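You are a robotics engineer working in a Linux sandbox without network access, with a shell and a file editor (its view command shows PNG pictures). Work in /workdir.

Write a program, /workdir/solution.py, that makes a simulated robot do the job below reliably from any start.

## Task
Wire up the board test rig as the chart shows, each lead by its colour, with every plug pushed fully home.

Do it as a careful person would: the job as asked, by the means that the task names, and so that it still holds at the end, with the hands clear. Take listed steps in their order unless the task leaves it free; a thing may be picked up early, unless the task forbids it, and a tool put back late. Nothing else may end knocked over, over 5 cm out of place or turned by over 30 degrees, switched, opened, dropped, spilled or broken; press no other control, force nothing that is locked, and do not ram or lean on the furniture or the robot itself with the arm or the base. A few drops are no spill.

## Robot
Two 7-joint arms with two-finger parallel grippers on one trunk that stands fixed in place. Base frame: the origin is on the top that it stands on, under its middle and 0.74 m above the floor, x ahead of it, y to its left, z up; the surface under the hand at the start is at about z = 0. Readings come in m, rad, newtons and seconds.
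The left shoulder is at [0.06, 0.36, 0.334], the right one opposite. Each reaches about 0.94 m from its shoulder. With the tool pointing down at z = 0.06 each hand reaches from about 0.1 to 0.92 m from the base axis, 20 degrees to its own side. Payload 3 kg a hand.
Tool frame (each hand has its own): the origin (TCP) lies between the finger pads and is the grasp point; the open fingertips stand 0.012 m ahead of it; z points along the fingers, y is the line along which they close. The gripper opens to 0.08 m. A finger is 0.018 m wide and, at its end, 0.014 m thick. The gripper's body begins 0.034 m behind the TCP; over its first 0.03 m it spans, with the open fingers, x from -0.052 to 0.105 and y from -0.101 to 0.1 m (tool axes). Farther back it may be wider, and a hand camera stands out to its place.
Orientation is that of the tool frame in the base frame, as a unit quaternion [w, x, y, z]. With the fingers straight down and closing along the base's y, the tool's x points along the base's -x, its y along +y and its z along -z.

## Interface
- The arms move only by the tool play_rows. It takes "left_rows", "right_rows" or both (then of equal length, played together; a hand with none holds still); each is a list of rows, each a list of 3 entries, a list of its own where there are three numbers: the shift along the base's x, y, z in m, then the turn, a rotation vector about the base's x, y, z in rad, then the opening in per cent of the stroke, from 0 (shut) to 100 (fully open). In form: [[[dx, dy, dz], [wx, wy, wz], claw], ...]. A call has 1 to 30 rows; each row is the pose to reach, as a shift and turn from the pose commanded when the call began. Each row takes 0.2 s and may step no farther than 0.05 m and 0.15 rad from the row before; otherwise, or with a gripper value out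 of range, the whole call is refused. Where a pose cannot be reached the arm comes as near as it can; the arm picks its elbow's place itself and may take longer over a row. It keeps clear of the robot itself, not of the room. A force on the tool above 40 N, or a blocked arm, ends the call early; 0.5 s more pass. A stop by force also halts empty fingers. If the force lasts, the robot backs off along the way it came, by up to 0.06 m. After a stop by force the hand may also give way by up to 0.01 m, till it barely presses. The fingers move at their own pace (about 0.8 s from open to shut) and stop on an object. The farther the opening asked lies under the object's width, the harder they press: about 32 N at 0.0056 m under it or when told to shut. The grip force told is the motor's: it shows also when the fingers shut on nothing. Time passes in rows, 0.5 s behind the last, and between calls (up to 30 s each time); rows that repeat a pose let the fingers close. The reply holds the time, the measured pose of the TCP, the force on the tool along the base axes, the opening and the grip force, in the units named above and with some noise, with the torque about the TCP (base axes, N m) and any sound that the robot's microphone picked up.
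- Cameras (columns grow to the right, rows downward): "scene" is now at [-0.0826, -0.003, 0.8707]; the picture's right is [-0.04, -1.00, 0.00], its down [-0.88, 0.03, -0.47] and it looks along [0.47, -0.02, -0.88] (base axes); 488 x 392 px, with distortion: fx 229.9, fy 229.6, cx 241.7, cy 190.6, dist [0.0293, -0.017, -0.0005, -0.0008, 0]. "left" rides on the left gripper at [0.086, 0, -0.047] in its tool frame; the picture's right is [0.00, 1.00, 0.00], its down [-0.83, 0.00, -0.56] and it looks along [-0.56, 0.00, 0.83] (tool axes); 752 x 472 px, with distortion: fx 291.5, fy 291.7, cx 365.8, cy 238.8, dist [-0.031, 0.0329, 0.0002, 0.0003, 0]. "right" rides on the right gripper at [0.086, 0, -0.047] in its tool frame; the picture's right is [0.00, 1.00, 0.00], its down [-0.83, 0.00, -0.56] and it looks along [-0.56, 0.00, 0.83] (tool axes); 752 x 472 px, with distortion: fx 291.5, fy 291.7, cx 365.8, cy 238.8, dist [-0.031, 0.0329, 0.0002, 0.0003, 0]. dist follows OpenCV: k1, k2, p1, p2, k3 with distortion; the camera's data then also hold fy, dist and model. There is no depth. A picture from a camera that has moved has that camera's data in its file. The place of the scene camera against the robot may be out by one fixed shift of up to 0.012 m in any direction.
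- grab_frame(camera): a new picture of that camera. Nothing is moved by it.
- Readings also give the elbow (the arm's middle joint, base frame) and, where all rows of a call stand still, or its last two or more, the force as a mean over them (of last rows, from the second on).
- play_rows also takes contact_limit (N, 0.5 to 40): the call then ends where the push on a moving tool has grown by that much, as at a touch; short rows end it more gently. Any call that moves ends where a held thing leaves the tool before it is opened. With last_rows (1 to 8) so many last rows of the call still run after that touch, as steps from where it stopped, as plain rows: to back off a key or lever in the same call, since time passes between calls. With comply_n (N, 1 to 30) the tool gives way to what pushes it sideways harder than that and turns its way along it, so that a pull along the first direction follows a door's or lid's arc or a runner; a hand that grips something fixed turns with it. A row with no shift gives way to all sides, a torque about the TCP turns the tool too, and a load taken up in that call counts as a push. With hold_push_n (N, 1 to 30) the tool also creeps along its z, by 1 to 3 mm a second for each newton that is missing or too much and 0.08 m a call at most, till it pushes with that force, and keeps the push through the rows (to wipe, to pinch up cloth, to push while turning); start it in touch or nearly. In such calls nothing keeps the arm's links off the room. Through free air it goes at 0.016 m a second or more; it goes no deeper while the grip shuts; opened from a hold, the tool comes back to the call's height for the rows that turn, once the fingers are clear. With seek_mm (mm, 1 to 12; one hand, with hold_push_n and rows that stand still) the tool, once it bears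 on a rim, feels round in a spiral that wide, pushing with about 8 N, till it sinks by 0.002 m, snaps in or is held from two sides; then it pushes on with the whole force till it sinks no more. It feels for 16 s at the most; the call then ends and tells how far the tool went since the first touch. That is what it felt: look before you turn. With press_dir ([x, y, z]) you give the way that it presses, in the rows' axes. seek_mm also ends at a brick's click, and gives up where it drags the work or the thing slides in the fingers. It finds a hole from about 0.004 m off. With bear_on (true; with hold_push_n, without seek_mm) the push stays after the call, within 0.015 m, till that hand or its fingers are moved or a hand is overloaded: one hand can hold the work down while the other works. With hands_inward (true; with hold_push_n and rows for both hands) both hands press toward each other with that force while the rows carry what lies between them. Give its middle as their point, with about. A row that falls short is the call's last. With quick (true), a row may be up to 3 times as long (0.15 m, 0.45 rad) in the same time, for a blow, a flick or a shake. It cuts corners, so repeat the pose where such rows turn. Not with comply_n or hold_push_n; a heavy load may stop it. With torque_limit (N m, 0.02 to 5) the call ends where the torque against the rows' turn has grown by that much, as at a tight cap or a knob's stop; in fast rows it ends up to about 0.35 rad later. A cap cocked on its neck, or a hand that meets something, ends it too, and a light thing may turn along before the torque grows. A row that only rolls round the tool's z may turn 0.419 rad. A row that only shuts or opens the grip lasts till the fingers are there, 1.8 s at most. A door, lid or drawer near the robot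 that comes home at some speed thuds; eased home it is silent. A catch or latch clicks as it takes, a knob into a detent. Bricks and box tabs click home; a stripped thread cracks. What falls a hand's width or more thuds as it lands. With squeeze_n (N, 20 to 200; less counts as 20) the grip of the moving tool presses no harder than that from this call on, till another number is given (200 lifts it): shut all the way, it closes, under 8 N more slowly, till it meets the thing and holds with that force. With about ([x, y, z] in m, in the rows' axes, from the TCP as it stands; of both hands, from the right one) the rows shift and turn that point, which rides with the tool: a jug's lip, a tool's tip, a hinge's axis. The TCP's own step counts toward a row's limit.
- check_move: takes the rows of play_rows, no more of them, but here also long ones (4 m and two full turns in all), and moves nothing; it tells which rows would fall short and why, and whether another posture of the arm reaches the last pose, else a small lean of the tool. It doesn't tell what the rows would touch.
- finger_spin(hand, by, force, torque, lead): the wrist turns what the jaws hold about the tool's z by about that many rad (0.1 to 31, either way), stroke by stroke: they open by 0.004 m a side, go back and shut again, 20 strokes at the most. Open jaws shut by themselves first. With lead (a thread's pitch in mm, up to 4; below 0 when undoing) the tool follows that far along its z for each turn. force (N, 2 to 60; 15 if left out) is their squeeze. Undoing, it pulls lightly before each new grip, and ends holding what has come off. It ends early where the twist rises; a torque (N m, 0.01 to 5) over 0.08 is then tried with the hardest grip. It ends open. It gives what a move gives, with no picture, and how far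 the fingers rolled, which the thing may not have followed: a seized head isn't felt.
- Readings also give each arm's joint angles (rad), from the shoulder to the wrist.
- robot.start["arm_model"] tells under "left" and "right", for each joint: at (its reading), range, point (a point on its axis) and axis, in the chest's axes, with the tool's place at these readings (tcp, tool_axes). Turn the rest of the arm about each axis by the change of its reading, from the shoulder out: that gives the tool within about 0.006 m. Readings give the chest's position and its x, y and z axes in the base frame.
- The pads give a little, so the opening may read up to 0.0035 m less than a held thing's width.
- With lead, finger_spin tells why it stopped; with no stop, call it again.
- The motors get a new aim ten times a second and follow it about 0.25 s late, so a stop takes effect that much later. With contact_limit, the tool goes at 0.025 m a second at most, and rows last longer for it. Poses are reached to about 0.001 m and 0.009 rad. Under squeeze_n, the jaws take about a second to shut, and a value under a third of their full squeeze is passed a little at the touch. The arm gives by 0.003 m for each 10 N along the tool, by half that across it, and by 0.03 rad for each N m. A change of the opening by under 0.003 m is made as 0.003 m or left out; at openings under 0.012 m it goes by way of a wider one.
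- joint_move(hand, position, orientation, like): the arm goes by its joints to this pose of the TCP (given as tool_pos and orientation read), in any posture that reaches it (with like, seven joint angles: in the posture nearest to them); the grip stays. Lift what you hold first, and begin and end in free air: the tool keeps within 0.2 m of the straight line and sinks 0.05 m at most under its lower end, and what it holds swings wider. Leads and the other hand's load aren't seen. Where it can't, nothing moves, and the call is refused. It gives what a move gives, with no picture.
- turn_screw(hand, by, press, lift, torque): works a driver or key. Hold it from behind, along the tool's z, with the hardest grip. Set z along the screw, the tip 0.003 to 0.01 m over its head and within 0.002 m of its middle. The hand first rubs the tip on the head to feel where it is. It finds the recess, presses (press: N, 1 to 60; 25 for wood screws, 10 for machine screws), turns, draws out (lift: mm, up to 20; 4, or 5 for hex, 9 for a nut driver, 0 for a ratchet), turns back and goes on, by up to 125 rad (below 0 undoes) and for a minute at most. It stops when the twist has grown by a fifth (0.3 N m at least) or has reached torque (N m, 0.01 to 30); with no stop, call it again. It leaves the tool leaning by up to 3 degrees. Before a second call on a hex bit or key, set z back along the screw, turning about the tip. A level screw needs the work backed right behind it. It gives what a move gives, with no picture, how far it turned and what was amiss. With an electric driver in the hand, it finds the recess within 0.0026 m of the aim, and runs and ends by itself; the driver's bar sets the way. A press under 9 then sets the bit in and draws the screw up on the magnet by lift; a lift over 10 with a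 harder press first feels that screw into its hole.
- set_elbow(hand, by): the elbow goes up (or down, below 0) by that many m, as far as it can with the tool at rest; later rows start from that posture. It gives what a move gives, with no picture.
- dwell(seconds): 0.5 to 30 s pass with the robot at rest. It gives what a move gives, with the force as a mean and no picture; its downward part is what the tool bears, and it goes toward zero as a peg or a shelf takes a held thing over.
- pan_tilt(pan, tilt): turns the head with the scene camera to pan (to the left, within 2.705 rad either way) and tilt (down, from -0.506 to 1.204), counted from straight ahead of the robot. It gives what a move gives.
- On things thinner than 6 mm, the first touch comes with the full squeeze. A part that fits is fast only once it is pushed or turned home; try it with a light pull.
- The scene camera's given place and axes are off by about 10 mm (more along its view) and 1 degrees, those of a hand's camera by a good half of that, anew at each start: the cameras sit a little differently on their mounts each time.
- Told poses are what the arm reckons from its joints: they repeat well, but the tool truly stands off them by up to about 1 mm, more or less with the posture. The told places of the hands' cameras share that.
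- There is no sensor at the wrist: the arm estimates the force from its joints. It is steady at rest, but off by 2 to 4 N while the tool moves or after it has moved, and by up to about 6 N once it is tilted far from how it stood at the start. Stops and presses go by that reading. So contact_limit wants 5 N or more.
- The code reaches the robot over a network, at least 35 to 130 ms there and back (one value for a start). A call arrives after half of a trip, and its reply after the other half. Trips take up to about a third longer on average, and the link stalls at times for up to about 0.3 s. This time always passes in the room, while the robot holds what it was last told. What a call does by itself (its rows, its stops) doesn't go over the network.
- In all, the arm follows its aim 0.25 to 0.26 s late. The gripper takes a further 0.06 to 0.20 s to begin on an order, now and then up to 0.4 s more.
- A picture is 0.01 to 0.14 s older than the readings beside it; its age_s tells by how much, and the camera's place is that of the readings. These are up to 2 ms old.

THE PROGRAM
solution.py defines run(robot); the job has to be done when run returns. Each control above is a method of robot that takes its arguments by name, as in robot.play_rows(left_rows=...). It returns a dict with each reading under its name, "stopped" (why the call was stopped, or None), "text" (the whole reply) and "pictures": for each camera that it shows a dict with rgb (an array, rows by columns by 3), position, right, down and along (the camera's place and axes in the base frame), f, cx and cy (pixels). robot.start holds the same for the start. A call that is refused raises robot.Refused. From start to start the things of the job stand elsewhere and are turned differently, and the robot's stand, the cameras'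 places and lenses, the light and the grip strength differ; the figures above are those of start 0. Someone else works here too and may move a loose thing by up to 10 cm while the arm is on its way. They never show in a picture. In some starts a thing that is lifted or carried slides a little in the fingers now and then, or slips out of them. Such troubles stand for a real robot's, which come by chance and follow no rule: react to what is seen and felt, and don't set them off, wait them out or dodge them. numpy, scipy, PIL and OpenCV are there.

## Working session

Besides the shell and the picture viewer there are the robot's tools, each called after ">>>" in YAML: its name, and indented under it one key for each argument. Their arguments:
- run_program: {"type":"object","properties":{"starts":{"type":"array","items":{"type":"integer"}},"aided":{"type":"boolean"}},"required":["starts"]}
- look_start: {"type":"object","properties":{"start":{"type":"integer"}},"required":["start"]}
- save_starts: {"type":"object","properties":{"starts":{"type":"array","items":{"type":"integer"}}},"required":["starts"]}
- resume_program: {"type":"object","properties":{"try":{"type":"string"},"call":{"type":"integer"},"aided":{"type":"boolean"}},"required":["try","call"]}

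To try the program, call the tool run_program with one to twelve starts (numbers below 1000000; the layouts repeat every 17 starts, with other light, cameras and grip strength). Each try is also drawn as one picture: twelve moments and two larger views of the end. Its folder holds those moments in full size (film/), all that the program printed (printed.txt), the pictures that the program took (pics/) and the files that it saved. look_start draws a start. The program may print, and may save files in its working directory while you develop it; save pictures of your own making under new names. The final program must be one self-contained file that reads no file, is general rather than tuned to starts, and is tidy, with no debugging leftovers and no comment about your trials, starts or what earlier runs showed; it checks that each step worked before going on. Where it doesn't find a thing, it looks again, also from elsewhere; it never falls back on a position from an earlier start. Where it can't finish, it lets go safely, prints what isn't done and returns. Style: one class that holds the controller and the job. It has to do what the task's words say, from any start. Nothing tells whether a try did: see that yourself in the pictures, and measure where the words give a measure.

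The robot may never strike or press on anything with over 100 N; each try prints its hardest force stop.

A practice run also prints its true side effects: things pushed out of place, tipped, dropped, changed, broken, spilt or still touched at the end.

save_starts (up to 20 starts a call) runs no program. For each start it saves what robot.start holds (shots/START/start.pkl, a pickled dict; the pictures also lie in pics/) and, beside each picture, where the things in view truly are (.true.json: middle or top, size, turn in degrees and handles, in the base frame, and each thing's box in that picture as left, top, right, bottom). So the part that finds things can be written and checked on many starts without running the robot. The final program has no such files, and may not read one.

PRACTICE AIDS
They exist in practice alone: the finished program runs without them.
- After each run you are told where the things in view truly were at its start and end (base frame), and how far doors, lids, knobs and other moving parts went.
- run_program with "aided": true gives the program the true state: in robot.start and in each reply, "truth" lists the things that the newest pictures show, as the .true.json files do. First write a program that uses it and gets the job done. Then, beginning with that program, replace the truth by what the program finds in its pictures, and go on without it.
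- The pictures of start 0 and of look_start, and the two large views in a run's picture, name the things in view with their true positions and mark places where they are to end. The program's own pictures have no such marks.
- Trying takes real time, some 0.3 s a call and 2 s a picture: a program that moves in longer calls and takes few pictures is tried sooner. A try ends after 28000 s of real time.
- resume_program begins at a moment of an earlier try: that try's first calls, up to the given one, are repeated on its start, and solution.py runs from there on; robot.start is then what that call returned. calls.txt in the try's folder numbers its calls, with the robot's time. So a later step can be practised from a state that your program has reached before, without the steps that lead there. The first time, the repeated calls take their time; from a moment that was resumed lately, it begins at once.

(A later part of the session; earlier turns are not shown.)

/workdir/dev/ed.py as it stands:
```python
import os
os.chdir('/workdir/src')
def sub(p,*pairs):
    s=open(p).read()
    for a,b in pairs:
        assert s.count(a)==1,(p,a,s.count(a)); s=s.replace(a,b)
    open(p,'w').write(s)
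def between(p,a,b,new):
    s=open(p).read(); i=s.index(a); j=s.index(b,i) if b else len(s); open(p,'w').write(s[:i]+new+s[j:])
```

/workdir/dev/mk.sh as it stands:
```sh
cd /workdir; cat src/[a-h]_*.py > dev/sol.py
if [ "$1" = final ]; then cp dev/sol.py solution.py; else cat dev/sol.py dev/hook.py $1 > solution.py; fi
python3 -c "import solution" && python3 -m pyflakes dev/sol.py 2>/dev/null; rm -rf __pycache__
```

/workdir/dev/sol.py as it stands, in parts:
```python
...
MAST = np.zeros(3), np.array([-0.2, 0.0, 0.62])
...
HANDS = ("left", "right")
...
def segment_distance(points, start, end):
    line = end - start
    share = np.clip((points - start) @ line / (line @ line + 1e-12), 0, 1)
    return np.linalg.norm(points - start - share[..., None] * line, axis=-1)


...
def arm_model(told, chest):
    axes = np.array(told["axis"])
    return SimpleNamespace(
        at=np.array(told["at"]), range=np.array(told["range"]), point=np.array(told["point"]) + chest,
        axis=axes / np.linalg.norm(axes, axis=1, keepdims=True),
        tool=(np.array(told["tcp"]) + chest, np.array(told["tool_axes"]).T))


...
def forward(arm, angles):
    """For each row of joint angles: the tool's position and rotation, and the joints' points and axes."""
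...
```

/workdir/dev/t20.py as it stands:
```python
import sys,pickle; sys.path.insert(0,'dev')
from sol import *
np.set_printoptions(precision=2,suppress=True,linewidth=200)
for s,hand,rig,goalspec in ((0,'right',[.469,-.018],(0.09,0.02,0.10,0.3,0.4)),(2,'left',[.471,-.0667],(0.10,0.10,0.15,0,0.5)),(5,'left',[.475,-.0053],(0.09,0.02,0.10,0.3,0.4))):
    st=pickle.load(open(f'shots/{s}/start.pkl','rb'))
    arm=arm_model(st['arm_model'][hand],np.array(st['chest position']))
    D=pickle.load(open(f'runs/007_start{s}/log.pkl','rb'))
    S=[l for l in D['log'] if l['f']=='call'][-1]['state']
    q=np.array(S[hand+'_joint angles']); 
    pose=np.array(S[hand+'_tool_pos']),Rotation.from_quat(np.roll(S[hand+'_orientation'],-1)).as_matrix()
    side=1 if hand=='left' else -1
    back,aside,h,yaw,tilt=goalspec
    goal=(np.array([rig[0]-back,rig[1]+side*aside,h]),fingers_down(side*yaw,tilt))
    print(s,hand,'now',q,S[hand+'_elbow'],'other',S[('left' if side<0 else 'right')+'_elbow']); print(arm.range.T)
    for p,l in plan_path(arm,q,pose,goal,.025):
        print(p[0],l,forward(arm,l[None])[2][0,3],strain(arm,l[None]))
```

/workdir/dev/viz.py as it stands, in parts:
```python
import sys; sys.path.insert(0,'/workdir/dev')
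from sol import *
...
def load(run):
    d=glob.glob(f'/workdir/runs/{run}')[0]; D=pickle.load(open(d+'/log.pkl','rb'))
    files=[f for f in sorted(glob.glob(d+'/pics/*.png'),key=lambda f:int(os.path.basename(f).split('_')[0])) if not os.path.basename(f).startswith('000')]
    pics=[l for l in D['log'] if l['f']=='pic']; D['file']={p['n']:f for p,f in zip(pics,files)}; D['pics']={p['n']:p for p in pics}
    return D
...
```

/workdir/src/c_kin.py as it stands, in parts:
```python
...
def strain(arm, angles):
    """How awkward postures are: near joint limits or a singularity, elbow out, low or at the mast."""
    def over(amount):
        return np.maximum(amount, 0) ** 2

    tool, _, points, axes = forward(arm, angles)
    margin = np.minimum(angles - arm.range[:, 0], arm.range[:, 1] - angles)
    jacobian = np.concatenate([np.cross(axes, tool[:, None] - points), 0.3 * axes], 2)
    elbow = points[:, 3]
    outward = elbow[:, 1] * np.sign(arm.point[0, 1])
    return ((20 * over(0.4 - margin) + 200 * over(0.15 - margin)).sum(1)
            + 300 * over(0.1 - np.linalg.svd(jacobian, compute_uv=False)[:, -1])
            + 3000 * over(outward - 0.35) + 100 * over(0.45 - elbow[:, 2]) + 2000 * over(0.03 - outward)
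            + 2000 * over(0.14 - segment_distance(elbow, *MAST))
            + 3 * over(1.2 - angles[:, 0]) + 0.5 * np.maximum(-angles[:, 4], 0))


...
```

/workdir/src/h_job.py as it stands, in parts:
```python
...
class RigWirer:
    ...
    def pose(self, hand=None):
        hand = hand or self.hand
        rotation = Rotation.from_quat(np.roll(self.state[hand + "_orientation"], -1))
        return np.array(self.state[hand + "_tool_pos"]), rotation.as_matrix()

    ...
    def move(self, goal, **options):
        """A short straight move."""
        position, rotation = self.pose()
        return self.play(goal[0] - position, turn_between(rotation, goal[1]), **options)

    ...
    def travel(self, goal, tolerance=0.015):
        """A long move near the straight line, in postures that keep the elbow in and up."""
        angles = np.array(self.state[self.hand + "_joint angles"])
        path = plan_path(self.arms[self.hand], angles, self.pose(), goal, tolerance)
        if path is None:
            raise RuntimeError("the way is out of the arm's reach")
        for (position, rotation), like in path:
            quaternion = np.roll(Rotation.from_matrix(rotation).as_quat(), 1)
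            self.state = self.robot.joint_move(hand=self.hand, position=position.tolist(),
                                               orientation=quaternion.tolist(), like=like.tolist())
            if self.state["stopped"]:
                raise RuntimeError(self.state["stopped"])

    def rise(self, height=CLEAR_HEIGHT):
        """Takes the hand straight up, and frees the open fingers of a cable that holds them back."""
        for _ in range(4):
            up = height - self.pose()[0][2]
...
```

View /workdir/runs/007_start5/film.png

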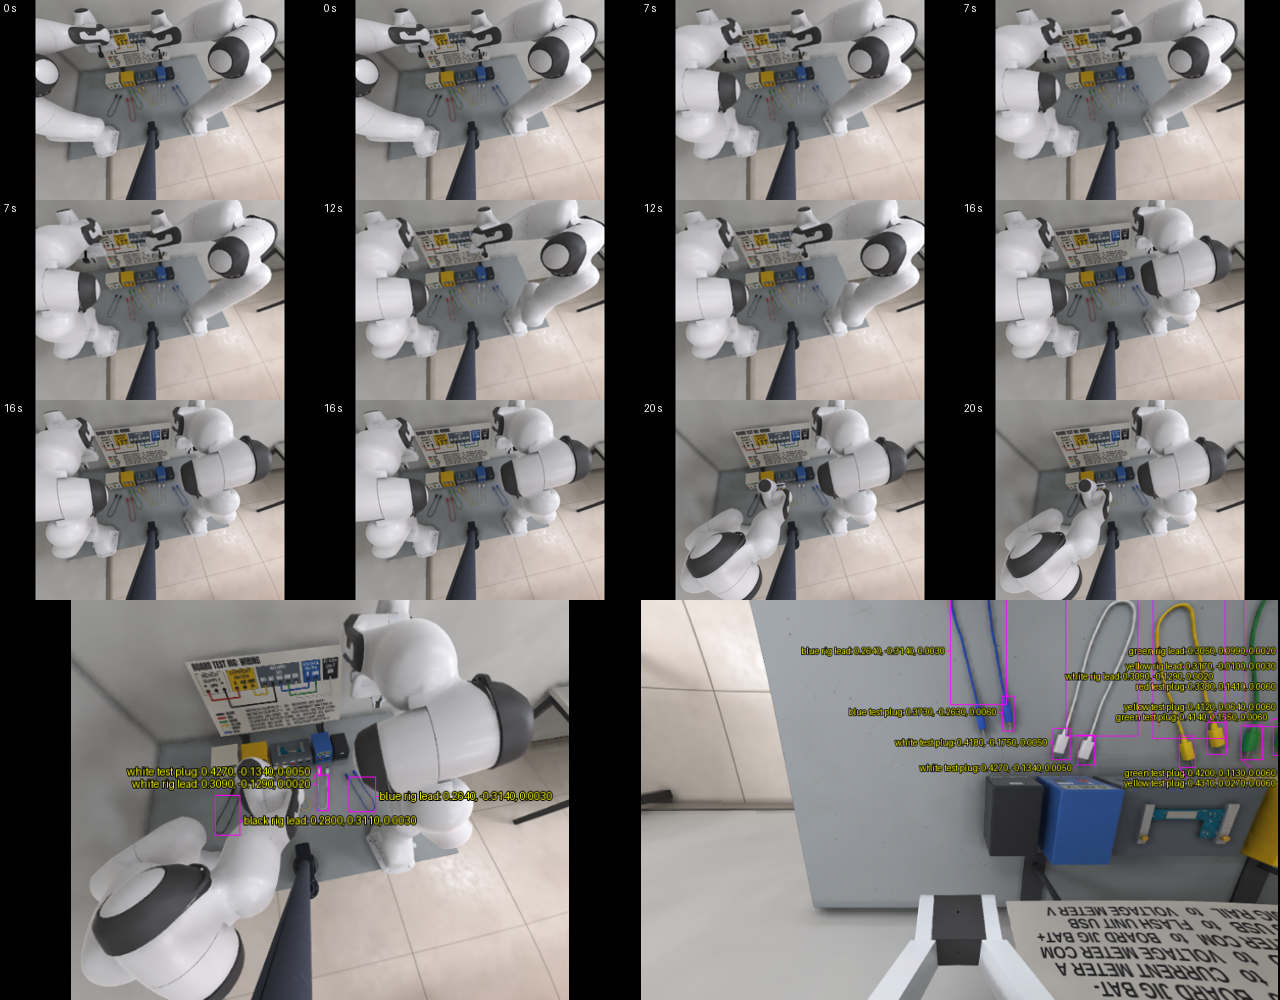

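```bash
cd /workdir; cat > dev/t21.py <<'E'
import sys,pickle,glob; sys.path.insert(0,'dev')
from sol import *
np.set_printoptions(precision=3,suppress=True,linewidth=200)
st=pickle.load(open(f'shots/0/start.pkl','rb'))
arms={h:arm_model(st['arm_model'][h],np.array(st['chest position'])) for h in HANDS}
print(arms['left'].point, arms['left'].axis)
rows=[]
def d(h,q):
    P=forward(arms[h],np.array([q]))[2][0]
    return [segment_distance(P[i],*MAST) for i in (2,3,4)]+[segment_distance(P[3]+np.linspace(0,1,10)[:,None]*(P[4]-P[3]),*MAST).min()]+list(P[3])
for f in glob.glob('runs/00[67]*/log.pkl'):
    for l in pickle.load(open(f,'rb'))['log']:
        if l['f']=='call':
            h=l['hand']; q=l['state'][h+'_joint angles']
            rows.append(d(h,q)+[l['name']=='joint_move']+list(q))
rows=np.array(rows); print(rows[rows[:,1].argsort()][:25])
print('refused')
for h,q in (('right',[ 2.37,0.93,-1.22,2.54,1.18,0.5,0.5]),('left',[ 2.56,0.97,-1.37,2.62,1.34,0.46,0.11]),('left',[2.32,0.92,-1.2,2.48,1.1,0.49,0.57])): print(np.array(d(h,q)))
E
python3 dev/t21.py
```

```text
[[0.06  0.36  0.334]
 [0.06  0.36  0.334]
 [0.022 0.361 0.648]
 [0.104 0.356 0.658]
 [0.458 0.337 0.489]
 [0.458 0.337 0.489]
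 [0.546 0.333 0.382]] [[ 0.     0.    -1.   ]
 [ 0.023  1.     0.   ]
 [ 0.119 -0.003 -0.993]
 [ 0.055  0.998  0.004]
 [-0.791  0.041  0.61 ]
 [ 0.052  0.999 -0.   ]
 [-0.     0.     1.   ]]
[[ 0.186  0.148  0.429  0.148 -0.097 -0.133  0.509  1.     2.464  1.066 -1.883  2.78   1.175  1.011 -0.34 ]
 [ 0.177  0.148  0.448  0.148 -0.087  0.128  0.511  1.     2.419  1.07  -1.927  2.735  1.101  1.107 -0.347]
 [ 0.23   0.152  0.293  0.145 -0.167 -0.15   0.438  1.     2.662  1.201 -1.433  2.794  1.651  0.684 -0.152]
 [ 0.191  0.153  0.361  0.153 -0.072  0.123  0.516  1.     2.384  0.927 -1.456  2.744  1.208  0.616  0.436]
 [ 0.192  0.153  0.422  0.153 -0.095  0.137  0.515  1.     2.475  1.033 -1.852  2.691  1.122  1.026 -0.215]
 [ 0.198  0.157  0.321  0.157 -0.064  0.122  0.52   1.     2.349  0.869 -1.281  2.697  1.855  0.504 -0.813]
 [ 0.189  0.158  0.32   0.158 -0.047  0.11   0.514  1.     2.26   0.873 -1.203  2.499  1.353  0.494 -0.016]
 [ 0.176  0.162  0.336  0.162 -0.02   0.09   0.499  0.     2.124  0.909 -1.112  2.426  1.419  0.476 -0.093]
 [ 0.176  0.165  0.351  0.165 -0.019  0.092  0.504  0.     2.131  0.906 -1.169  2.594  1.723  0.485 -0.478]
 [ 0.176  0.166  0.43   0.166 -0.043  0.115  0.524  0.     2.285  0.944 -1.644  2.833  1.279  0.997 -0.483]
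 [ 0.153  0.168  0.461  0.168 -0.014  0.09   0.503  1.     2.136  1.014 -1.597  2.712  1.299  1.08  -0.407]
 [ 0.184  0.168  0.37   0.168 -0.031  0.107  0.519  1.     2.217  0.881 -1.316  2.723  1.686  0.555 -0.541]
 [ 0.212  0.168  0.356  0.168 -0.074  0.14   0.535  1.     2.442  0.855 -1.463  2.932  1.44   0.436  0.038]
 [ 0.18   0.169  0.337  0.169 -0.011  0.09   0.503  0.     2.091  0.89  -1.079  2.651  1.466  0.415  0.288]
 [ 0.181  0.171  0.335  0.171 -0.009  0.089  0.503  0.     2.08   0.887 -1.066  2.384  1.367  0.443 -0.038]
 [ 0.198  0.172  0.345  0.172 -0.039  0.117  0.529  1.     2.265  0.834 -1.281  2.724  1.696  0.463 -0.489]
 [ 0.178  0.172  0.363  0.172 -0.011  0.092  0.507  0.     2.11   0.897 -1.185  2.639  1.791  0.496 -0.585]
 [ 0.174  0.172  0.37   0.172 -0.007  0.088  0.502  0.     2.086  0.915 -1.182  2.653  1.852  0.511 -0.667]
 [ 0.242  0.174  0.281  0.174 -0.115  0.166  0.53   1.     2.618  0.859 -1.401  2.763  1.449  0.354 -0.056]
 [ 0.176  0.174  0.376  0.174 -0.007  0.09   0.505  0.     2.094  0.909 -1.213  2.691  1.857  0.531 -0.705]
 [ 0.165  0.176  0.456  0.176 -0.016  0.101  0.518  1.     2.166  0.96  -1.613  2.737  1.204  0.99  -0.258]
 [ 0.179  0.176  0.332  0.176  0.007  0.079  0.491  0.     1.998  0.911 -0.977  2.342  1.403  0.405 -0.066]
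 [ 0.171  0.177  0.369  0.177  0.01   0.076  0.487  0.     2.     0.948 -1.093  2.602  1.918  0.504 -0.712]
 [ 0.171  0.177  0.368  0.177  0.01   0.077  0.489  0.     2.004  0.944 -1.096  2.609  1.934  0.51  -0.726]
 [ 0.181  0.177  0.331  0.177  0.007  0.08   0.493  0.     2.     0.904 -0.977  2.347  1.408  0.401 -0.082]]
refused
[ 0.189  0.139  0.291  0.139 -0.08  -0.116  0.5  ]
[ 0.217  0.149  0.28   0.148 -0.121  0.144  0.499]
[ 0.184  0.142  0.3    0.142 -0.067  0.11   0.502]
```

```bash
cd /workdir/src; python3 - <<'E'
import sys; sys.path.insert(0,'/workdir/dev')
from ed import *
sub('c_kin.py',("2000 * over(0.14 - segment_distance(elbow, *MAST))","3000 * over(0.19 - segment_distance(elbow, *MAST))"))
sub('h_job.py',("""            self.state = self.robot.joint_move(hand=self.hand, position=position.tolist(),
                                               orientation=quaternion.tolist(), like=like.tolist())
            if self.state["stopped"]:
                raise RuntimeError(self.state["stopped"])
""","""            try:
                self.state = self.robot.joint_move(hand=self.hand, position=position.tolist(),
                                                   orientation=quaternion.tolist(), like=like.tolist())
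            except self.robot.Refused:
                self.move((position, rotation))
            if self.state["stopped"] or np.linalg.norm(self.pose()[0] - position) > 0.01:
                raise RuntimeError(self.state["stopped"] or "the arm fell short of its goal")
"""))
E
cd ..; sh dev/mk.sh; ls dev; python3 dev/t20.py
```

```text
base.py
cam.py
ed.py
ex1.py
ex2.py
ex3.py
hook.py
kin.py
mk.sh
mont.py
mot.py
pics.py
sock.py
sol.py
t20.py
t21.py
viz.py
0 right now [ 2.66  1.2  -1.43  2.79  1.65  0.68 -0.15] [-0.167, -0.15, 0.438] other [0.0688, 0.2162, 0.6269]
[[-2.86 -1.73 -2.86  0.1  -2.86 -0.58 -3.65]
 [ 2.86  1.73  2.86  3.04  2.86  3.12  2.08]]
[ 0.38 -0.06  0.12] [ 2.37  0.72 -1.23  2.66  1.06  0.28  0.42] [-0.05 -0.14  0.55] [0.21]
[ 0.38 -0.04  0.1 ] [ 2.27  0.73 -1.15  2.57  0.91  0.33  0.66] [-0.03 -0.13  0.55] [0.04]
2 left now [ 2.48  1.03 -1.85  2.69  1.12  1.03 -0.21] [-0.0951, 0.1371, 0.516] other [0.057, -0.3671, 0.6609]
[[-2.86 -1.73 -2.86  0.1  -2.86 -0.58 -3.65]
 [ 2.86  1.73  2.86  3.04  2.86  3.12  2.08]]
[0.37 0.03 0.15] [ 2.49  0.69 -1.32  2.66  1.02  0.22  0.3 ] [-0.06  0.16  0.56] [0.23]
5 left now [ 2.62  0.86 -1.4   2.76  1.45  0.35 -0.06] [-0.1141, 0.165, 0.53] other [0.0671, -0.2249, 0.6311]
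[[-2.86 -1.73 -2.86  0.1  -2.86 -0.58 -3.65]
 [ 2.86  1.73  2.86  3.04  2.86  3.12  2.08]]
[0.39 0.01 0.1 ] [ 2.22  0.72 -1.12  2.52  0.8   0.33  0.76] [-0.02  0.13  0.55] [0.]
```

>>> run_program:
  starts: [0,2,5]
  aided: true

```text
start 0: the program ran to its end; ended at 594 s after 349 calls; force stops 0; side effects: none; picture: runs/008_start0/film.png
truly, at the start (base frame, m): black rig lead middle [0.313, 0.361, 0.003]; black test plug middle [0.429, 0.333, 0.006], turned -114.0 degrees; black test plug middle [0.412, 0.295, 0.006], turned -114.0 degrees; red rig lead middle [0.297, 0.137, 0.003]; red test plug middle [0.388, 0.215, 0.006], turned -59.0 degrees; red test plug middle [0.409, 0.179, 0.006], turned -59.0 degrees; green rig lead middle [0.249, -0.031, 0.003]; green test plug middle [0.336, 0.053, 0.006], turned -58.0 degrees; green test plug middle [0.356, 0.018, 0.006], turned -55.0 degrees; yellow rig lead middle [0.249, -0.067, 0.003]; yellow test plug middle [0.37, -0.033, 0.006], turned -76.0 degrees; yellow test plug middle [0.363, -0.068, 0.006], turned -82.0 degrees; white rig lead middle [0.317, -0.169, 0.002]; white test plug middle [0.423, -0.118, 0.005], turned -75.0 degrees; white test plug middle [0.434, -0.158, 0.005], turned -75.0 degrees; blue rig lead middle [0.246, -0.308, 0.003]
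truly, at the end (base frame, m): black rig lead middle [0.359, 0.138, 0.033]; black test plug middle [0.457, 0.239, 0.04], turned -90.0 degrees; black test plug middle [0.457, 0.018, 0.04], turned -90.0 degrees; red rig lead middle [0.344, 0.246, 0.02]; red test plug middle [0.458, 0.311, 0.04], turned -90.0 degrees; red test plug middle [0.457, 0.183, 0.04], turned -90.0 degrees; green rig lead middle [0.349, -0.105, 0.023]; green test plug middle [0.458, -0.054, 0.04], turned -90.0 degrees; green test plug middle [0.458, -0.185, 0.04], turned -90.0 degrees; yellow rig lead middle [0.302, -0.104, 0.004]; yellow test plug middle [0.411, -0.077, 0.006], turned -55.0 degrees; yellow test plug middle [0.385, -0.127, 0.006], turned -73.0 degrees; white rig lead middle [0.341, -0.146, 0.011]; white test plug middle [0.455, -0.09, 0.04], turned -90.0 degrees; white test plug middle [0.446, -0.158, 0.005], turned -69.0 degrees; blue rig lead middle [0.344, -0.082, 0.023]
yellow lead: the plug is no longer where it was seen
yellow lead: the fingers shut on nothing
yellow lead: the plug is no longer where it was seen
yellow lead: the plug is no longer where it was seen
yellow lead: the plug is no longer where it was seen
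white lead: the white plug lies where no hand can take it
Not done: the yellow lead is not in the socket current meter COM.
Not done: the yellow lead is not in the socket jig BAT+.
Not done: the white lead is not in the socket flash unit USB.
plugged 9 t 594.2 calls 349

start 2: the program ran to its end; ended at 1052 s after 558 calls; force stops 1, the hardest at 40 N; side effects: tr black lead is still touched; picture: runs/008_start2/film.png
truly, at the start (base frame, m): black rig lead middle [0.189, 0.102, 0.003]; black test plug middle [0.308, 0.117, 0.006], turned -93.0 degrees; black test plug middle [0.306, 0.075, 0.006], turned -93.0 degrees; red rig lead middle [0.291, 0.093, 0.004]; red test plug middle [0.399, 0.142, 0.006], turned -76.0 degrees; red test plug middle [0.41, 0.101, 0.006], turned -76.0 degrees; green rig lead middle [0.31, -0.023, 0.003]; green test plug middle [0.405, 0.05, 0.006], turned -63.0 degrees; green test plug middle [0.425, 0.012, 0.006], turned -63.0 degrees; yellow rig lead middle [0.282, -0.11, 0.003]; yellow test plug middle [0.402, -0.108, 0.006], turned -99.0 degrees; yellow test plug middle [0.396, -0.15, 0.006], turned -99.0 degrees; white rig lead middle [0.285, -0.209, 0.002]; white test plug middle [0.402, -0.218, 0.005], turned -105.0 degrees; white test plug middle [0.392, -0.259, 0.005], turned -105.0 degrees; blue rig lead middle [0.294, -0.385, 0.003]
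truly, at the end (base frame, m): black rig lead middle [0.104, 0.067, 0.003]; black test plug middle [0.178, 0.132, 0.006], turned -83.0 degrees; black test plug middle [0.228, 0.112, 0.006], turned -73.0 degrees; red rig lead middle [0.147, 0.091, 0.004]; red test plug middle [0.256, 0.127, 0.006], turned -82.0 degrees; red test plug middle [0.269, 0.08, 0.006], turned -90.0 degrees; green rig lead middle [0.355, -0.171, 0.02]; green test plug middle [0.458, -0.235, 0.04], turned -90.0 degrees; green test plug middle [0.458, -0.104, 0.04], turned -90.0 degrees; yellow rig lead middle [0.341, 0.038, 0.021]; yellow test plug middle [0.457, 0.061, 0.04], turned -90.0 degrees; yellow test plug middle [0.457, 0.004, 0.04], turned -90.0 degrees; white rig lead middle [0.348, -0.223, 0.02]; white test plug middle [0.455, -0.14, 0.04], turned -88.0 degrees; white test plug middle [0.455, -0.307, 0.04], turned -90.0 degrees; blue rig lead middle [0.345, -0.13, 0.021]
black lead: the arm fell short of its goal
red lead: the plug is not between the fingers
red lead: the plug is not between the fingers
red lead: the plug is not between the fingers
red lead: the plug is not between the fingers
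red lead: the plug is not between the fingers
red lead: the plug is not between the fingers
blue lead: stopped (right hand): the force on the tool passed its limit at 40 N (the readings are from after the stop); the commanded pose is now the measured one
Not done: the black lead is not in the socket supply -.
Not done: the black lead is not in the socket jig BAT-.
Not done: the red lead is not in the socket supply +.
Not done: the red lead is not in the socket current meter A.
plugged 8 t 1051.5 calls 558

start 5: the program ran to its end; ended at 817 s after 491 calls; force stops 0; side effects: none; picture: runs/008_start5/film.png
truly, at the start (base frame, m): black rig lead middle [0.28, 0.311, 0.003]; red rig lead middle [0.218, 0.153, 0.003]; green rig lead middle [0.305, 0.099, 0.002]; green test plug middle [0.414, 0.155, 0.006], turned -82.0 degrees; green test plug middle [0.42, 0.113, 0.006], turned -82.0 degrees; yellow rig lead middle [0.317, -0.01, 0.003]; yellow test plug middle [0.412, 0.064, 0.006], turned -62.0 degrees; yellow test plug middle [0.431, 0.027, 0.006], turned -62.0 degrees; white rig lead middle [0.309, -0.129, 0.002]; white test plug middle [0.427, -0.134, 0.005], turned -102.0 degrees; white test plug middle [0.418, -0.175, 0.005], turned -102.0 degrees; blue rig lead middle [0.264, -0.314, 0.003]
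truly, at the end (base frame, m): black rig lead middle [0.359, 0.117, 0.025]; black test plug middle [0.458, 0.018, 0.04], turned -90.0 degrees; red rig lead middle [0.344, 0.247, 0.021]; red test plug middle [0.458, 0.183, 0.04], turned -90.0 degrees; green rig lead middle [0.345, -0.117, 0.019]; green test plug middle [0.457, -0.054, 0.04], turned -90.0 degrees; green test plug middle [0.457, -0.185, 0.04], turned -90.0 degrees; yellow rig lead middle [0.341, 0.075, 0.025]; yellow test plug middle [0.457, 0.111, 0.04], turned -90.0 degrees; yellow test plug middle [0.418, 0.044, 0.006], turned 45.0 degrees; white rig lead middle [0.349, -0.172, 0.02]; white test plug middle [0.455, -0.09, 0.04], turned -90.0 degrees; white test plug middle [0.455, -0.257, 0.04], turned -90.0 degrees; blue rig lead middle [0.344, -0.083, 0.021]; blue test plug middle [0.458, -0.018, 0.04], turned -90.0 degrees; blue test plug middle [0.458, -0.149, 0.04], turned -90.0 degrees
red lead: something lies under the hand
red lead: something lies under the hand
red lead: something lies under the hand
red lead: something lies under the hand
yellow lead: the plug is no longer where it was seen
yellow lead: the fingers shut on nothing
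yellow lead: the plug is no longer where it was seen
yellow lead: something lies under the hand
Not done: the yellow lead is not in the socket jig BAT+.
plugged 11 t 817.4 calls 491
```

```bash
cd /workdir/runs; grep -v "^   #" 008_start0/notes.txt | cut -c1-260 | sed -n 1,200p
```

```text
> measure_rig ([457.1 -10.9   0. ] e[0. 0. 0.])
= adjust ([469.1 -18.    0. ] e[0.  0.  0.1], [ 3.5 -6.3 -3.   0.1  5.7 -6. ])
= measure_rig [469.1 -18.    0. ] e[0.  0.  0.1]
= look_down <black [425.8 334.8   5.6] yaw -24 c1.89> <black [409.  296.2   5.4] yaw -24 c1.89> <red [406.6 178.5   5.9] yaw 31 c1.96> <red [385.  214.7   6.2] yaw 31 c1.96> <green [332.6  51.4   5.4] yaw 32 c1.97> <green [353.2  16.9   5.5] yaw 35 c1.96> <yel
> measure_rig ([469.1 -18.    0. ] e[0.  0.  0.1])
= adjust ([469.4 -17.6   0. ] e[0.  0.  0.1], [  3.8   4.6   6.6 -13.1   1.4 -13.2])
= measure_rig [469.4 -17.6   0. ] e[0.  0.  0.1]
= look_down <green [354.7  18.8   5.7] yaw 35 c1.94> <green [334.   53.3   5.9] yaw 31 c1.94> <yellow [361.3 -67.4   5.5] yaw 8 c1.96> <yellow [368.1 -32.3   5.4] yaw 14 c1.95> <white [ 423.4 -117.     5.8] yaw 15 c1.92> <white [ 434.6 -157.6    5.8] yaw 15 c1
> next_step (black, 0)
> locate (black)
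= look_down <black [410.3 298.3   6.7] yaw -25 c1.84> <black [428.1 337.7   5.6] yaw -24 c1.73> <red [406.3 177.1   4.7] yaw 30 c2.00> <red [384.8 213.3   4.5] yaw 30 c1.99>
= locate <black [410.3 298.3   6.7] yaw -25 c1.84> <black [428.1 337.7   5.6] yaw -24 c1.73> <red [406.3 177.1   4.7] yaw 30 c2.00> <red [384.8 213.3   4.5] yaw 30 c1.99>
= plan_plugging_grasp <at [-21.   0.] yaw 0.0 tilt 0.30>
> plug_in (<black [410.3 298.3   6.7] yaw -25 c1.84>, jig BAT-, <at [-21.   0.] yaw 0.0 tilt 0.30>)
> take (<black [410.3 298.3   6.7] yaw -25 c1.84>, <at [-21.   0.] yaw 0.0 tilt 0.30>)
= fit [423.  292.4   6.7] e[  0.1   0.1 -25. ] -> [422.7 288.9   6.2] e[  0.4  -2.8 -24.8] 44/63
= take [422.7 288.9   6.2] e[  0.4  -2.8 -24.8]
  truth [(array([429., 333.,   6.]), -24.0, 90), (array([412., 295.,   6.]), -24.0, 90)]
> aim (<black [410.3 298.3   6.7] yaw -25 c1.84>, jig BAT-, [-16.4   0.   15.9] e[-179.9  -17.2  180. ])
= socket_offset [ 0.  -0.3  0. ]
= aim [469.   17.6  40. ] e[0.  0.  0.1]
  truth [(array([429., 317.,   6.]), 58.0, 90), (array([432.,  36.,  68.]), 0.0, 90)]
> push_home (<black [410.3 298.3   6.7] yaw -25 c1.84>, [469.   17.6  40. ] e[0.  0.  0.1], [-16.4   0.   15.9] e[-179.9  -17.2  180. ])
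> next_step (black, 0)
> locate (black)
= look_down <black [426.2 311.1   4.9] yaw 62 c1.70> <red [406.2 177.2   4.6] yaw 30 c1.99> <red [384.7 213.3   4.5] yaw 30 c1.99>
= locate <black [426.2 311.1   4.9] yaw 62 c1.70> <red [406.2 177.2   4.6] yaw 30 c1.99> <red [384.7 213.3   4.5] yaw 30 c1.99>
= plan_plugging_grasp None
= plan_plugging_grasp None
= plan_fetching_grasp <at [-24.   0.] yaw -0.9 tilt 0.40>
> fetch (<black [426.2 311.1   4.9] yaw 62 c1.70>, <at [-24.   0.] yaw -0.9 tilt 0.40>, {})
> take (<black [426.2 311.1   4.9] yaw 62 c1.70>, <at [-24.   0.] yaw -0.9 tilt 0.40>)
= fit [432.8 323.5   4.8] e[-2.4  0.1 61.8] -> [432.6 323.7   5.8] e[ 1.8 -2.5 67.7] 54/64
= take [432.6 323.7   5.8] e[ 1.8 -2.5 67.7]
  truth [(array([428., 312.,   6.]), 61.0, 90), (array([457.,  18.,  40.]), 0.0, 90)]
= free_spot [368.4 311.    0. ]
> next_step (black, 1)
> locate (black)
= look_down <black [379.  315.7   5.6] yaw 56 c1.91> <red [406.4 177.    4.9] yaw 30 c1.99> <red [384.8 213.    4.8] yaw 30 c1.99>
= locate <black [379.  315.7   5.6] yaw 56 c1.91> <red [406.4 177.    4.9] yaw 30 c1.99> <red [384.8 213.    4.8] yaw 30 c1.99>
= plan_plugging_grasp <at [-21.   0.] yaw 0.0 tilt 0.53>
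> plug_in (<black [379.  315.7   5.6] yaw 56 c1.91>, supply -, <at [-21.   0.] yaw 0.0 tilt 0.53>)
> take (<black [379.  315.7   5.6] yaw 56 c1.91>, <at [-21.   0.] yaw 0.0 tilt 0.53>)
= fit [386.9 327.3   5.7] e[-2.8 -0.1 55.8] -> [388.6 327.4   3.3] e[ 0.2  1.6 55.5] 42/62
= take [388.6 327.4   3.3] e[ 0.2  1.6 55.5]
  truth [(array([381., 317.,   6.]), 56.0, 90), (array([457.,  18.,  40.]), 0.0, 90)]
> aim (<black [379.  315.7   5.6] yaw 56 c1.91>, supply -, [-13.4   0.   18.9] e[ 179.8  -29.8 -179.9])
= socket_offset [ 0.  -0.1 -0.1]
= aim [468.6 238.8  39.9] e[0.  0.  0.1]
  truth [(array([429., 258.,  67.]), 0.0, 90), (array([457.,  18.,  40.]), 0.0, 90)]
> push_home (<black [379.  315.7   5.6] yaw 56 c1.91>, [468.6 238.8  39.9] e[0.  0.  0.1], [-13.4   0.   18.9] e[ 179.8  -29.8 -179.9])
> next_step (red, 0)
> locate (red)
= look_down <red [406.8 178.    5.8] yaw 31 c1.96> <red [384.9 214.2   6.7] yaw 31 c1.46> <green [352.8  14.9   4.2] yaw 36 c1.87> <green [332.6  50.7   5.1] yaw 30 c1.76>
= locate <red [406.8 178.    5.8] yaw 31 c1.96> <red [384.9 214.2   6.7] yaw 31 c1.46> <green [352.8  14.9   4.2] yaw 36 c1.87> <green [332.6  50.7   5.1] yaw 30 c1.76>
= plan_plugging_grasp <at [-21.   0.] yaw 0.0 tilt 0.28>
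> plug_in (<red [406.8 178.    5.8] yaw 31 c1.96>, current meter A, <at [-21.   0.] yaw 0.0 tilt 0.28>)
> take (<red [406.8 178.    5.8] yaw 31 c1.96>, <at [-21.   0.] yaw 0.0 tilt 0.28>)
= fit [418.8 185.2   5.8] e[-1.7  0.1 30.7] -> [420.  185.1   5.8] e[-0.8 -2.5 30.4] 63/63
= take [420.  185.1   5.8] e[-0.8 -2.5 30.4]
  truth [(array([388., 215.,   6.]), 31.0, 90), (array([409., 179.,   6.]), 31.0, 90)]
> aim (<red [406.8 178.    5.8] yaw 31 c1.96>, current meter A, [-18.    0.   14.6] e[ 179.7  -15.6 -179.9])
= socket_offset [ 0.  -0.1  0.2]
= aim [468.7 182.8  40.2] e[0.  0.  0.1]
  truth [(array([388., 216.,   6.]), 29.0, 90), (array([430., 166.,  68.]), 0.0, 90)]
> push_home (<red [406.8 178.    5.8] yaw 31 c1.96>, [468.7 182.8  40.2] e[0.  0.  0.1], [-18.    0.   14.6] e[ 179.7  -15.6 -179.9])
> next_step (red, 0)
> locate (red)
= look_down <red [386.7 218.    6.2] yaw 18 c1.68> <green [353.   15.7   4.8] yaw 35 c1.95> <green [332.4  50.7   5. ] yaw 31 c1.80>
= locate <red [386.7 218.    6.2] yaw 18 c1.68> <green [353.   15.7   4.8] yaw 35 c1.95> <green [332.4  50.7   5. ] yaw 31 c1.80>
= plan_plugging_grasp None
= plan_plugging_grasp None
= plan_fetching_grasp <at [-14.   0.] yaw 0.0 tilt 0.00>
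> fetch (<red [386.7 218.    6.2] yaw 18 c1.68>, <at [-14.   0.] yaw 0.0 tilt 0.00>, {})
> take (<red [386.7 218.    6.2] yaw 18 c1.68>, <at [-14.   0.] yaw 0.0 tilt 0.00>)
= fit [400.  222.3   6.2] e[ 0.7  0.2 17.9] -> [399.8 220.9   7.4] e[ 0.2 -1.9 17. ] 46/64
= take [399.8 220.9   7.4] e[ 0.2 -1.9 17. ]
  truth [(array([390., 218.,   6.]), 18.0, 90), (array([457., 183.,  40.]), 1.0, 90)]
= free_spot [368.6 230.    0. ]
> next_step (red, 1)
> locate (red)
= look_down <red [381.6 242.4   6.8] yaw 21 c1.96> <green [332.6  51.    5.1] yaw 31 c1.90> <green [353.4  16.3   5.1] yaw 34 c1.89>
= locate <red [381.6 242.4   6.8] yaw 21 c1.96> <green [332.6  51.    5.1] yaw 31 c1.90> <green [353.4  16.3   5.1] yaw 34 c1.89>
= plan_plugging_grasp <at [-21.   0.] yaw 0.0 tilt 0.53>
> plug_in (<red [381.6 242.4   6.8] yaw 21 c1.96>, supply +, <at [-21.   0.] yaw 0.0 tilt 0.53>)
> take (<red [381.6 242.4   6.8] yaw 21 c1.96>, <at [-21.   0.] yaw 0.0 tilt 0.53>)
= fit [394.6 247.5   6.7] e[-0.2  0.5 21.4] -> [396.2 246.4   5.6] e[ 0.8 -0.2 20.2] 49/61
= take [396.2 246.4   5.6] e[ 0.8 -0.2 20.2]
  truth [(array([385., 243.,   6.]), 21.0, 90), (array([457., 183.,  40.]), 0.0, 90)]
> aim (<red [381.6 242.4   6.8] yaw 21 c1.96>, supply +, [-13.9   0.   19.3] e[ 179.9  -30.  -180. ])
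= socket_offset [ 0.  -0.3 -0. ]
= aim [468.4 310.7  40. ] e[0.  0.  0.1]
  truth [(array([431., 293.,  68.]), -1.0, 90), (array([457., 183.,  40.]), 0.0, 90)]
> push_home (<red [381.6 242.4   6.8] yaw 21 c1.96>, [468.4 310.7  40. ] e[0.  0.  0.1], [-13.9   0.   19.3] e[ 179.9  -30.  -180. ])
> next_step (green, 0)
> locate (green)
= look_down <green [334.2  52.4   6.3] yaw 32 c1.95> <green [354.8  17.7   6.2] yaw 35 c1.90> <yellow [368.3 -33.9   4.4] yaw 14 c1.93> <yellow [361.3 -67.7   5.7] yaw 9 c1.89> <white [ 423.2 -116.1    6.5] yaw 16 c1.87> <white [ 434.4 -156.9    5.8] yaw 15 c1
= locate <green [334.2  52.4   6.3] yaw 32 c1.95> <green [354.8  17.7   6.2] yaw 35 c1.90> <yellow [368.3 -33.9   4.4] yaw 14 c1.93> <yellow [361.3 -67.7   5.7] yaw 9 c1.89> <white [ 423.2 -116.1    6.5] yaw 16 c1.87> <white [ 434.4 -156.9    5.8] yaw 15 c1.86
= plan_plugging_grasp <at [-21.   0.] yaw 0.0 tilt 0.28>
> plug_in (<green [354.8  17.7   6.2] yaw 35 c1.90>, voltage meter COM, <at [-21.   0.] yaw 0.0 tilt 0.28>)
> take (<green [354.8  17.7   6.2] yaw 35 c1.90>, <at [-21.   0.] yaw 0.0 tilt 0.28>)
= fit [366.2  25.8   6.2] e[-0.9 -0.  35.4] -> [365.9  25.4   6.8] e[-0.4 -2.5 35.5] 62/63
= take [365.9  25.4   6.8] e[-0.4 -2.5 35.5]
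  truth [(array([336.,  53.,   6.]), 32.0, 90), (array([356.,  18.,   6.]), 35.0, 90)]
> aim (<green [354.8  17.7   6.2] yaw 35 c1.90>, voltage meter COM, [-17.5  -0.   14.9] e[ 179.9  -15.7 -180. ])
= socket_offset None
= socket_offset [-0.   0.   0.2]
= aim [ 469.6 -184.6   40.2] e[0.  0.  0.1]
  truth [(array([336.,  52.,   6.]), 58.0, 90), (array([ 432., -203.,   68.]), 0.0, 90)]
> push_home (<green [354.8  17.7   6.2] yaw 35 c1.90>, [ 469.6 -184.6   40.2] e[0.  0.  0.1], [-17.5  -0.   14.9] e[ 179.9  -15.7 -180. ])
> next_step (green, 0)
> locate (green)
= look_down <green [334.9  50.5   6.1] yaw 62 c1.94> <yellow [373.  -55.1   6.2] yaw 71 c1.71> <white [ 434.3 -156.8    6.4] yaw 16 c1.90> <white [ 423.4 -116.6    6.4] yaw 16 c1.86>
= locate <green [334.9  50.5   6.1] yaw 62 c1.94> <yellow [373.  -55.1   6.2] yaw 71 c1.71> <white [ 434.3 -156.8    6.4] yaw 16 c1.90> <white [ 423.4 -116.6    6.4] yaw 16 c1.86>
= plan_plugging_grasp <at [-21.   0.] yaw 0.0 tilt 0.25>
> plug_in (<green [334.9  50.5   6.1] yaw 62 c1.94>, jig GND, <at [-21.   0.] yaw 0.0 tilt 0.25>)
> take (<green [334.9  50.5   6.1] yaw 62 c1.94>, <at [-21.   0.] yaw 0.0 tilt 0.25>)
= fit [341.5  62.8   6.1] e[ 1.6 -0.1 61.9] -> [341.7  62.5   6.4] e[ 0.3 -2.7 62. ] 64/64
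= take [341.7  62.5   6.4] e[ 0.3 -2.7 62. ]
  truth [(array([336.,  51.,   6.]), 62.0, 90), (array([ 458., -185.,   40.]), 0.0, 90)]
> aim (<green [334.9  50.5   6.1] yaw 62 c1.94>, jig GND, [-17.7   0.   14.4] e[-179.9  -14.4  180. ])
= socket_offset [-0.   0.2  0.1]
= aim [469.4 -53.4  40.1] e[0.  0.  0.1]
  truth [(array([430., -36.,  67.]), 0.0, 90), (array([ 458., -185.,   40.]), 0.0, 90)]
> push_home (<green [334.9  50.5   6.1] yaw 62 c1.94>, [469.4 -53.4  40.1] e[0.  0.  0.1], [-17.7   0.   14.4] e[-179.9  -14.4  180. ])
> next_step (yellow, 0)
> locate (yellow)
= look_down <yellow [374.9 -63.3   6.2] yaw 79 c1.27> <yellow [378.4 -48.5   5.7] yaw 75 c1.22> <white [ 423.6 -117.1    7. ] yaw 22 c1.92> <white [ 435.  -157.     6.6] yaw 19 c1.89> <blue [ 332.1 -226.3    5.5] yaw 32 c1.91> <blue [ 355.2 -261.7    5. ] yaw 
= locate <yellow [374.9 -63.3   6.2] yaw 79 c1.27> <yellow [378.4 -48.5   5.7] yaw 75 c1.22> <white [ 423.6 -117.1    7. ] yaw 22 c1.92> <white [ 435.  -157.     6.6] yaw 19 c1.89> <blue [ 332.1 -226.3    5.5] yaw 32 c1.91> <blue [ 355.2 -261.7    5. ] yaw 32 
= plan_plugging_grasp None
= plan_plugging_grasp None
= plan_fetching_grasp <at [-107.6   15.7] yaw -0.6 tilt 0.00>
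> fetch (<yellow [378.4 -48.5   5.7] yaw 75 c1.22>, <at [-107.6   15.7] yaw -0.6 tilt 0.00>, {})
> take (<yellow [378.4 -48.5   5.7] yaw 75 c1.22>, <at [-107.6   15.7] yaw -0.6 tilt 0.00>)
= fit [382.1 -35.    5.7] e[-0.1  0.  74.5] -> [382.7 -40.2   3. ] e[-2.1  0.9 74.3] 19/63
!! take RuntimeError('the plug is no longer where it was seen')
!! fetch RuntimeError('the plug is no longer where it was seen')
!! next_step RuntimeError('the plug is no longer where it was seen')
> let_go ()
> next_step (yellow, 1)
> locate (yellow)
= look_down <yellow [374.1 -58.4   6.5] yaw 76 c1.55> <yellow [370.4 -84.    6.2] yaw 78 c1.33> <white [ 421.9 -117.8    7.2] yaw 22 c1.93> <white [ 433.3 -157.7    6.9] yaw 19 c1.91> <blue [ 330.1 -227.5    5.5] yaw 32 c1.93> <blue [ 353.3 -262.9    5.1] yaw 
= locate <yellow [374.1 -58.4   6.5] yaw 76 c1.55> <yellow [370.4 -84.    6.2] yaw 78 c1.33> <white [ 421.9 -117.8    7.2] yaw 22 c1.93> <white [ 433.3 -157.7    6.9] yaw 19 c1.91> <blue [ 330.1 -227.5    5.5] yaw 32 c1.93> <blue [ 353.3 -262.9    5.1] yaw 32 
= plan_plugging_grasp None
= plan_plugging_grasp None
= plan_fetching_grasp <at [-89.2  10.6] yaw -0.5 tilt 0.20>
> fetch (<yellow [374.1 -58.4   6.5] yaw 76 c1.55>, <at [-89.2  10.6] yaw -0.5 tilt 0.20>, {})
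> take (<yellow [374.1 -58.4   6.5] yaw 76 c1.55>, <at [-89.2  10.6] yaw -0.5 tilt 0.20>)
= fit [377.6 -44.9   6.5] e[-0.   0.  75.8] -> [379.5 -45.6   6.4] e[-2.4 -1.7 73.7] 28/61
!! take RuntimeError('the fingers shut on nothing')
!! fetch RuntimeError('the fingers shut on nothing')
!! next_step RuntimeError('the fingers shut on nothing')
> let_go ()
> next_step (yellow, 2)
> locate (yellow)
= look_down <yellow [382.9 -77.6   7.5] yaw 57 c1.78> <yellow [375.7 -57.5   6.4] yaw 74 c1.55> <white [ 433.5 -157.7    7. ] yaw 20 c1.93> <white [ 418.6 -118.6    6. ] yaw 16 c1.87> <blue [ 330.4 -227.3    5.5] yaw 32 c1.92> <blue [ 353.6 -262.4    5.3] yaw 
= locate <yellow [382.9 -77.6   7.5] yaw 57 c1.78> <yellow [375.7 -57.5   6.4] yaw 74 c1.55> <white [ 433.5 -157.7    7. ] yaw 20 c1.93> <white [ 418.6 -118.6    6. ] yaw 16 c1.87> <blue [ 330.4 -227.3    5.5] yaw 32 c1.92> <blue [ 353.6 -262.4    5.3] yaw 32 
= plan_plugging_grasp None
= plan_plugging_grasp None
= plan_fetching_grasp <at [-91.6  12.1] yaw -0.9 tilt 0.20>
> fetch (<yellow [375.7 -57.5   6.4] yaw 74 c1.55>, <at [-91.6  12.1] yaw -0.9 tilt 0.20>, {})
> take (<yellow [375.7 -57.5   6.4] yaw 74 c1.55>, <at [-91.6  12.1] yaw -0.9 tilt 0.20>)
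= fit [379.6 -44.1   6.3] e[ 0.4  0.3 73.8] -> [381.5 -43.8   4.7] e[ 6.1 -0.7 74.2] 49/63
= take [381.5 -43.8   4.7] e[ 6.1 -0.7 74.2]
  truth [(array([377., -56.,   6.]), 72.0, 90), (array([385., -77.,   6.]), 57.0, 90)]
> next_step (yellow, 3)
> locate (yellow)
= look_down <yellow [386.  -85.8   5.4] yaw 52 c1.98> <yellow [ 365.4 -116.4    6.6] yaw -137 c1.70> <white [ 407.3 -114.6    6.6] yaw 19 c1.90> <white [ 433.3 -157.6    6.9] yaw 21 c1.90> <blue [ 353.3 -263.3    4.6] yaw 32 c1.98> <blue [ 330.  -228.1    4.8]
= look_down <yellow [384.9 -85.3   6.8] yaw 48 c1.95> <yellow [ 364.3 -115.2    6.9] yaw -131 c1.50> <white [ 433.6 -157.8    7.1] yaw 20 c1.93> <white [ 407.5 -114.8    5.9] yaw 19 c1.92> <blue [ 353.6 -262.3    5.4] yaw 32 c1.92> <blue [ 330.1 -227.6    5.3]
= locate <yellow [384.9 -85.3   6.8] yaw 48 c1.95> <yellow [ 364.3 -115.2    6.9] yaw -131 c1.50> <white [ 433.6 -157.8    7.1] yaw 20 c1.93> <white [ 407.5 -114.8    5.9] yaw 19 c1.92> <blue [ 353.6 -262.3    5.4] yaw 32 c1.92> <blue [ 330.1 -227.6    5.3] ya
= plan_plugging_grasp None
= plan_plugging_grasp None
= plan_fetching_grasp <at [-82.6  -1. ] yaw -0.2 tilt 0.00>
> fetch (<yellow [384.9 -85.3   6.8] yaw 48 c1.95>, <at [-82.6  -1. ] yaw -0.2 tilt 0.00>, {})
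> take (<yellow [384.9 -85.3   6.8] yaw 48 c1.95>, <at [-82.6  -1. ] yaw -0.2 tilt 0.00>)
= fit [394.3 -75.    6.8] e[ 0.   0.2 47.6] -> [396.3 -76.7   6.9] e[ 0.2  0.1 46. ] 12/63
!! take RuntimeError('the plug is no longer where it was seen')
!! fetch RuntimeError('the plug is no longer where it was seen')
!! next_step RuntimeError('the plug is no longer where it was seen')
> let_go ()
> next_step (yellow, 4)
> locate (yellow)
= look_down <yellow [384.5 -85.    7. ] yaw 48 c1.95> <yellow [ 364.1 -114.7    7. ] yaw -131 c1.51> <white [ 433.  -157.6    6.9] yaw 20 c1.92> <white [ 407.1 -114.6    5.6] yaw 19 c1.91> <blue [ 329.6 -227.     5.3] yaw 32 c1.94> <blue [ 352.8 -262.     5.2]
= locate <yellow [384.5 -85.    7. ] yaw 48 c1.95> <yellow [ 364.1 -114.7    7. ] yaw -131 c1.51> <white [ 433.  -157.6    6.9] yaw 20 c1.92> <white [ 407.1 -114.6    5.6] yaw 19 c1.91> <blue [ 329.6 -227.     5.3] yaw 32 c1.94> <blue [ 352.8 -262.     5.2] ya
= plan_plugging_grasp None
= plan_plugging_grasp None
= plan_fetching_grasp <at [-82.5  -1.1] yaw -0.2 tilt 0.00>
> fetch (<yellow [384.5 -85.    7. ] yaw 48 c1.95>, <at [-82.5  -1.1] yaw -0.2 tilt 0.00>, {})
> take (<yellow [384.5 -85.    7. ] yaw 48 c1.95>, <at [-82.5  -1.1] yaw -0.2 tilt 0.00>)
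= fit [394.  -74.7   7. ] e[ 0.1  0.2 47.6] -> [394.9 -75.4   7. ] e[ 0.1  0.6 50.3] 16/63
!! take RuntimeError('the plug is no longer where it was seen')
!! fetch RuntimeError('the plug is no longer where it was seen')
!! next_step RuntimeError('the plug is no longer where it was seen')
> let_go ()
> next_step (yellow, 5)
> locate (yellow)
= look_down <yellow [384.7 -85.3   6.9] yaw 48 c1.96> <yellow [ 364.3 -115.1    7. ] yaw -130 c1.50> <white [ 433.3 -157.9    7.1] yaw 20 c1.93> <white [ 407.4 -115.     5.5] yaw 19 c1.93> <blue [ 352.8 -262.9    5.1] yaw 32 c1.94> <blue [ 329.7 -227.7    5.2]
= locate <yellow [384.7 -85.3   6.9] yaw 48 c1.96> <yellow [ 364.3 -115.1    7. ] yaw -130 c1.50> <white [ 433.3 -157.9    7.1] yaw 20 c1.93> <white [ 407.4 -115.     5.5] yaw 19 c1.93> <blue [ 352.8 -262.9    5.1] yaw 32 c1.94> <blue [ 329.7 -227.7    5.2] ya
= plan_plugging_grasp None
= plan_plugging_grasp None
```

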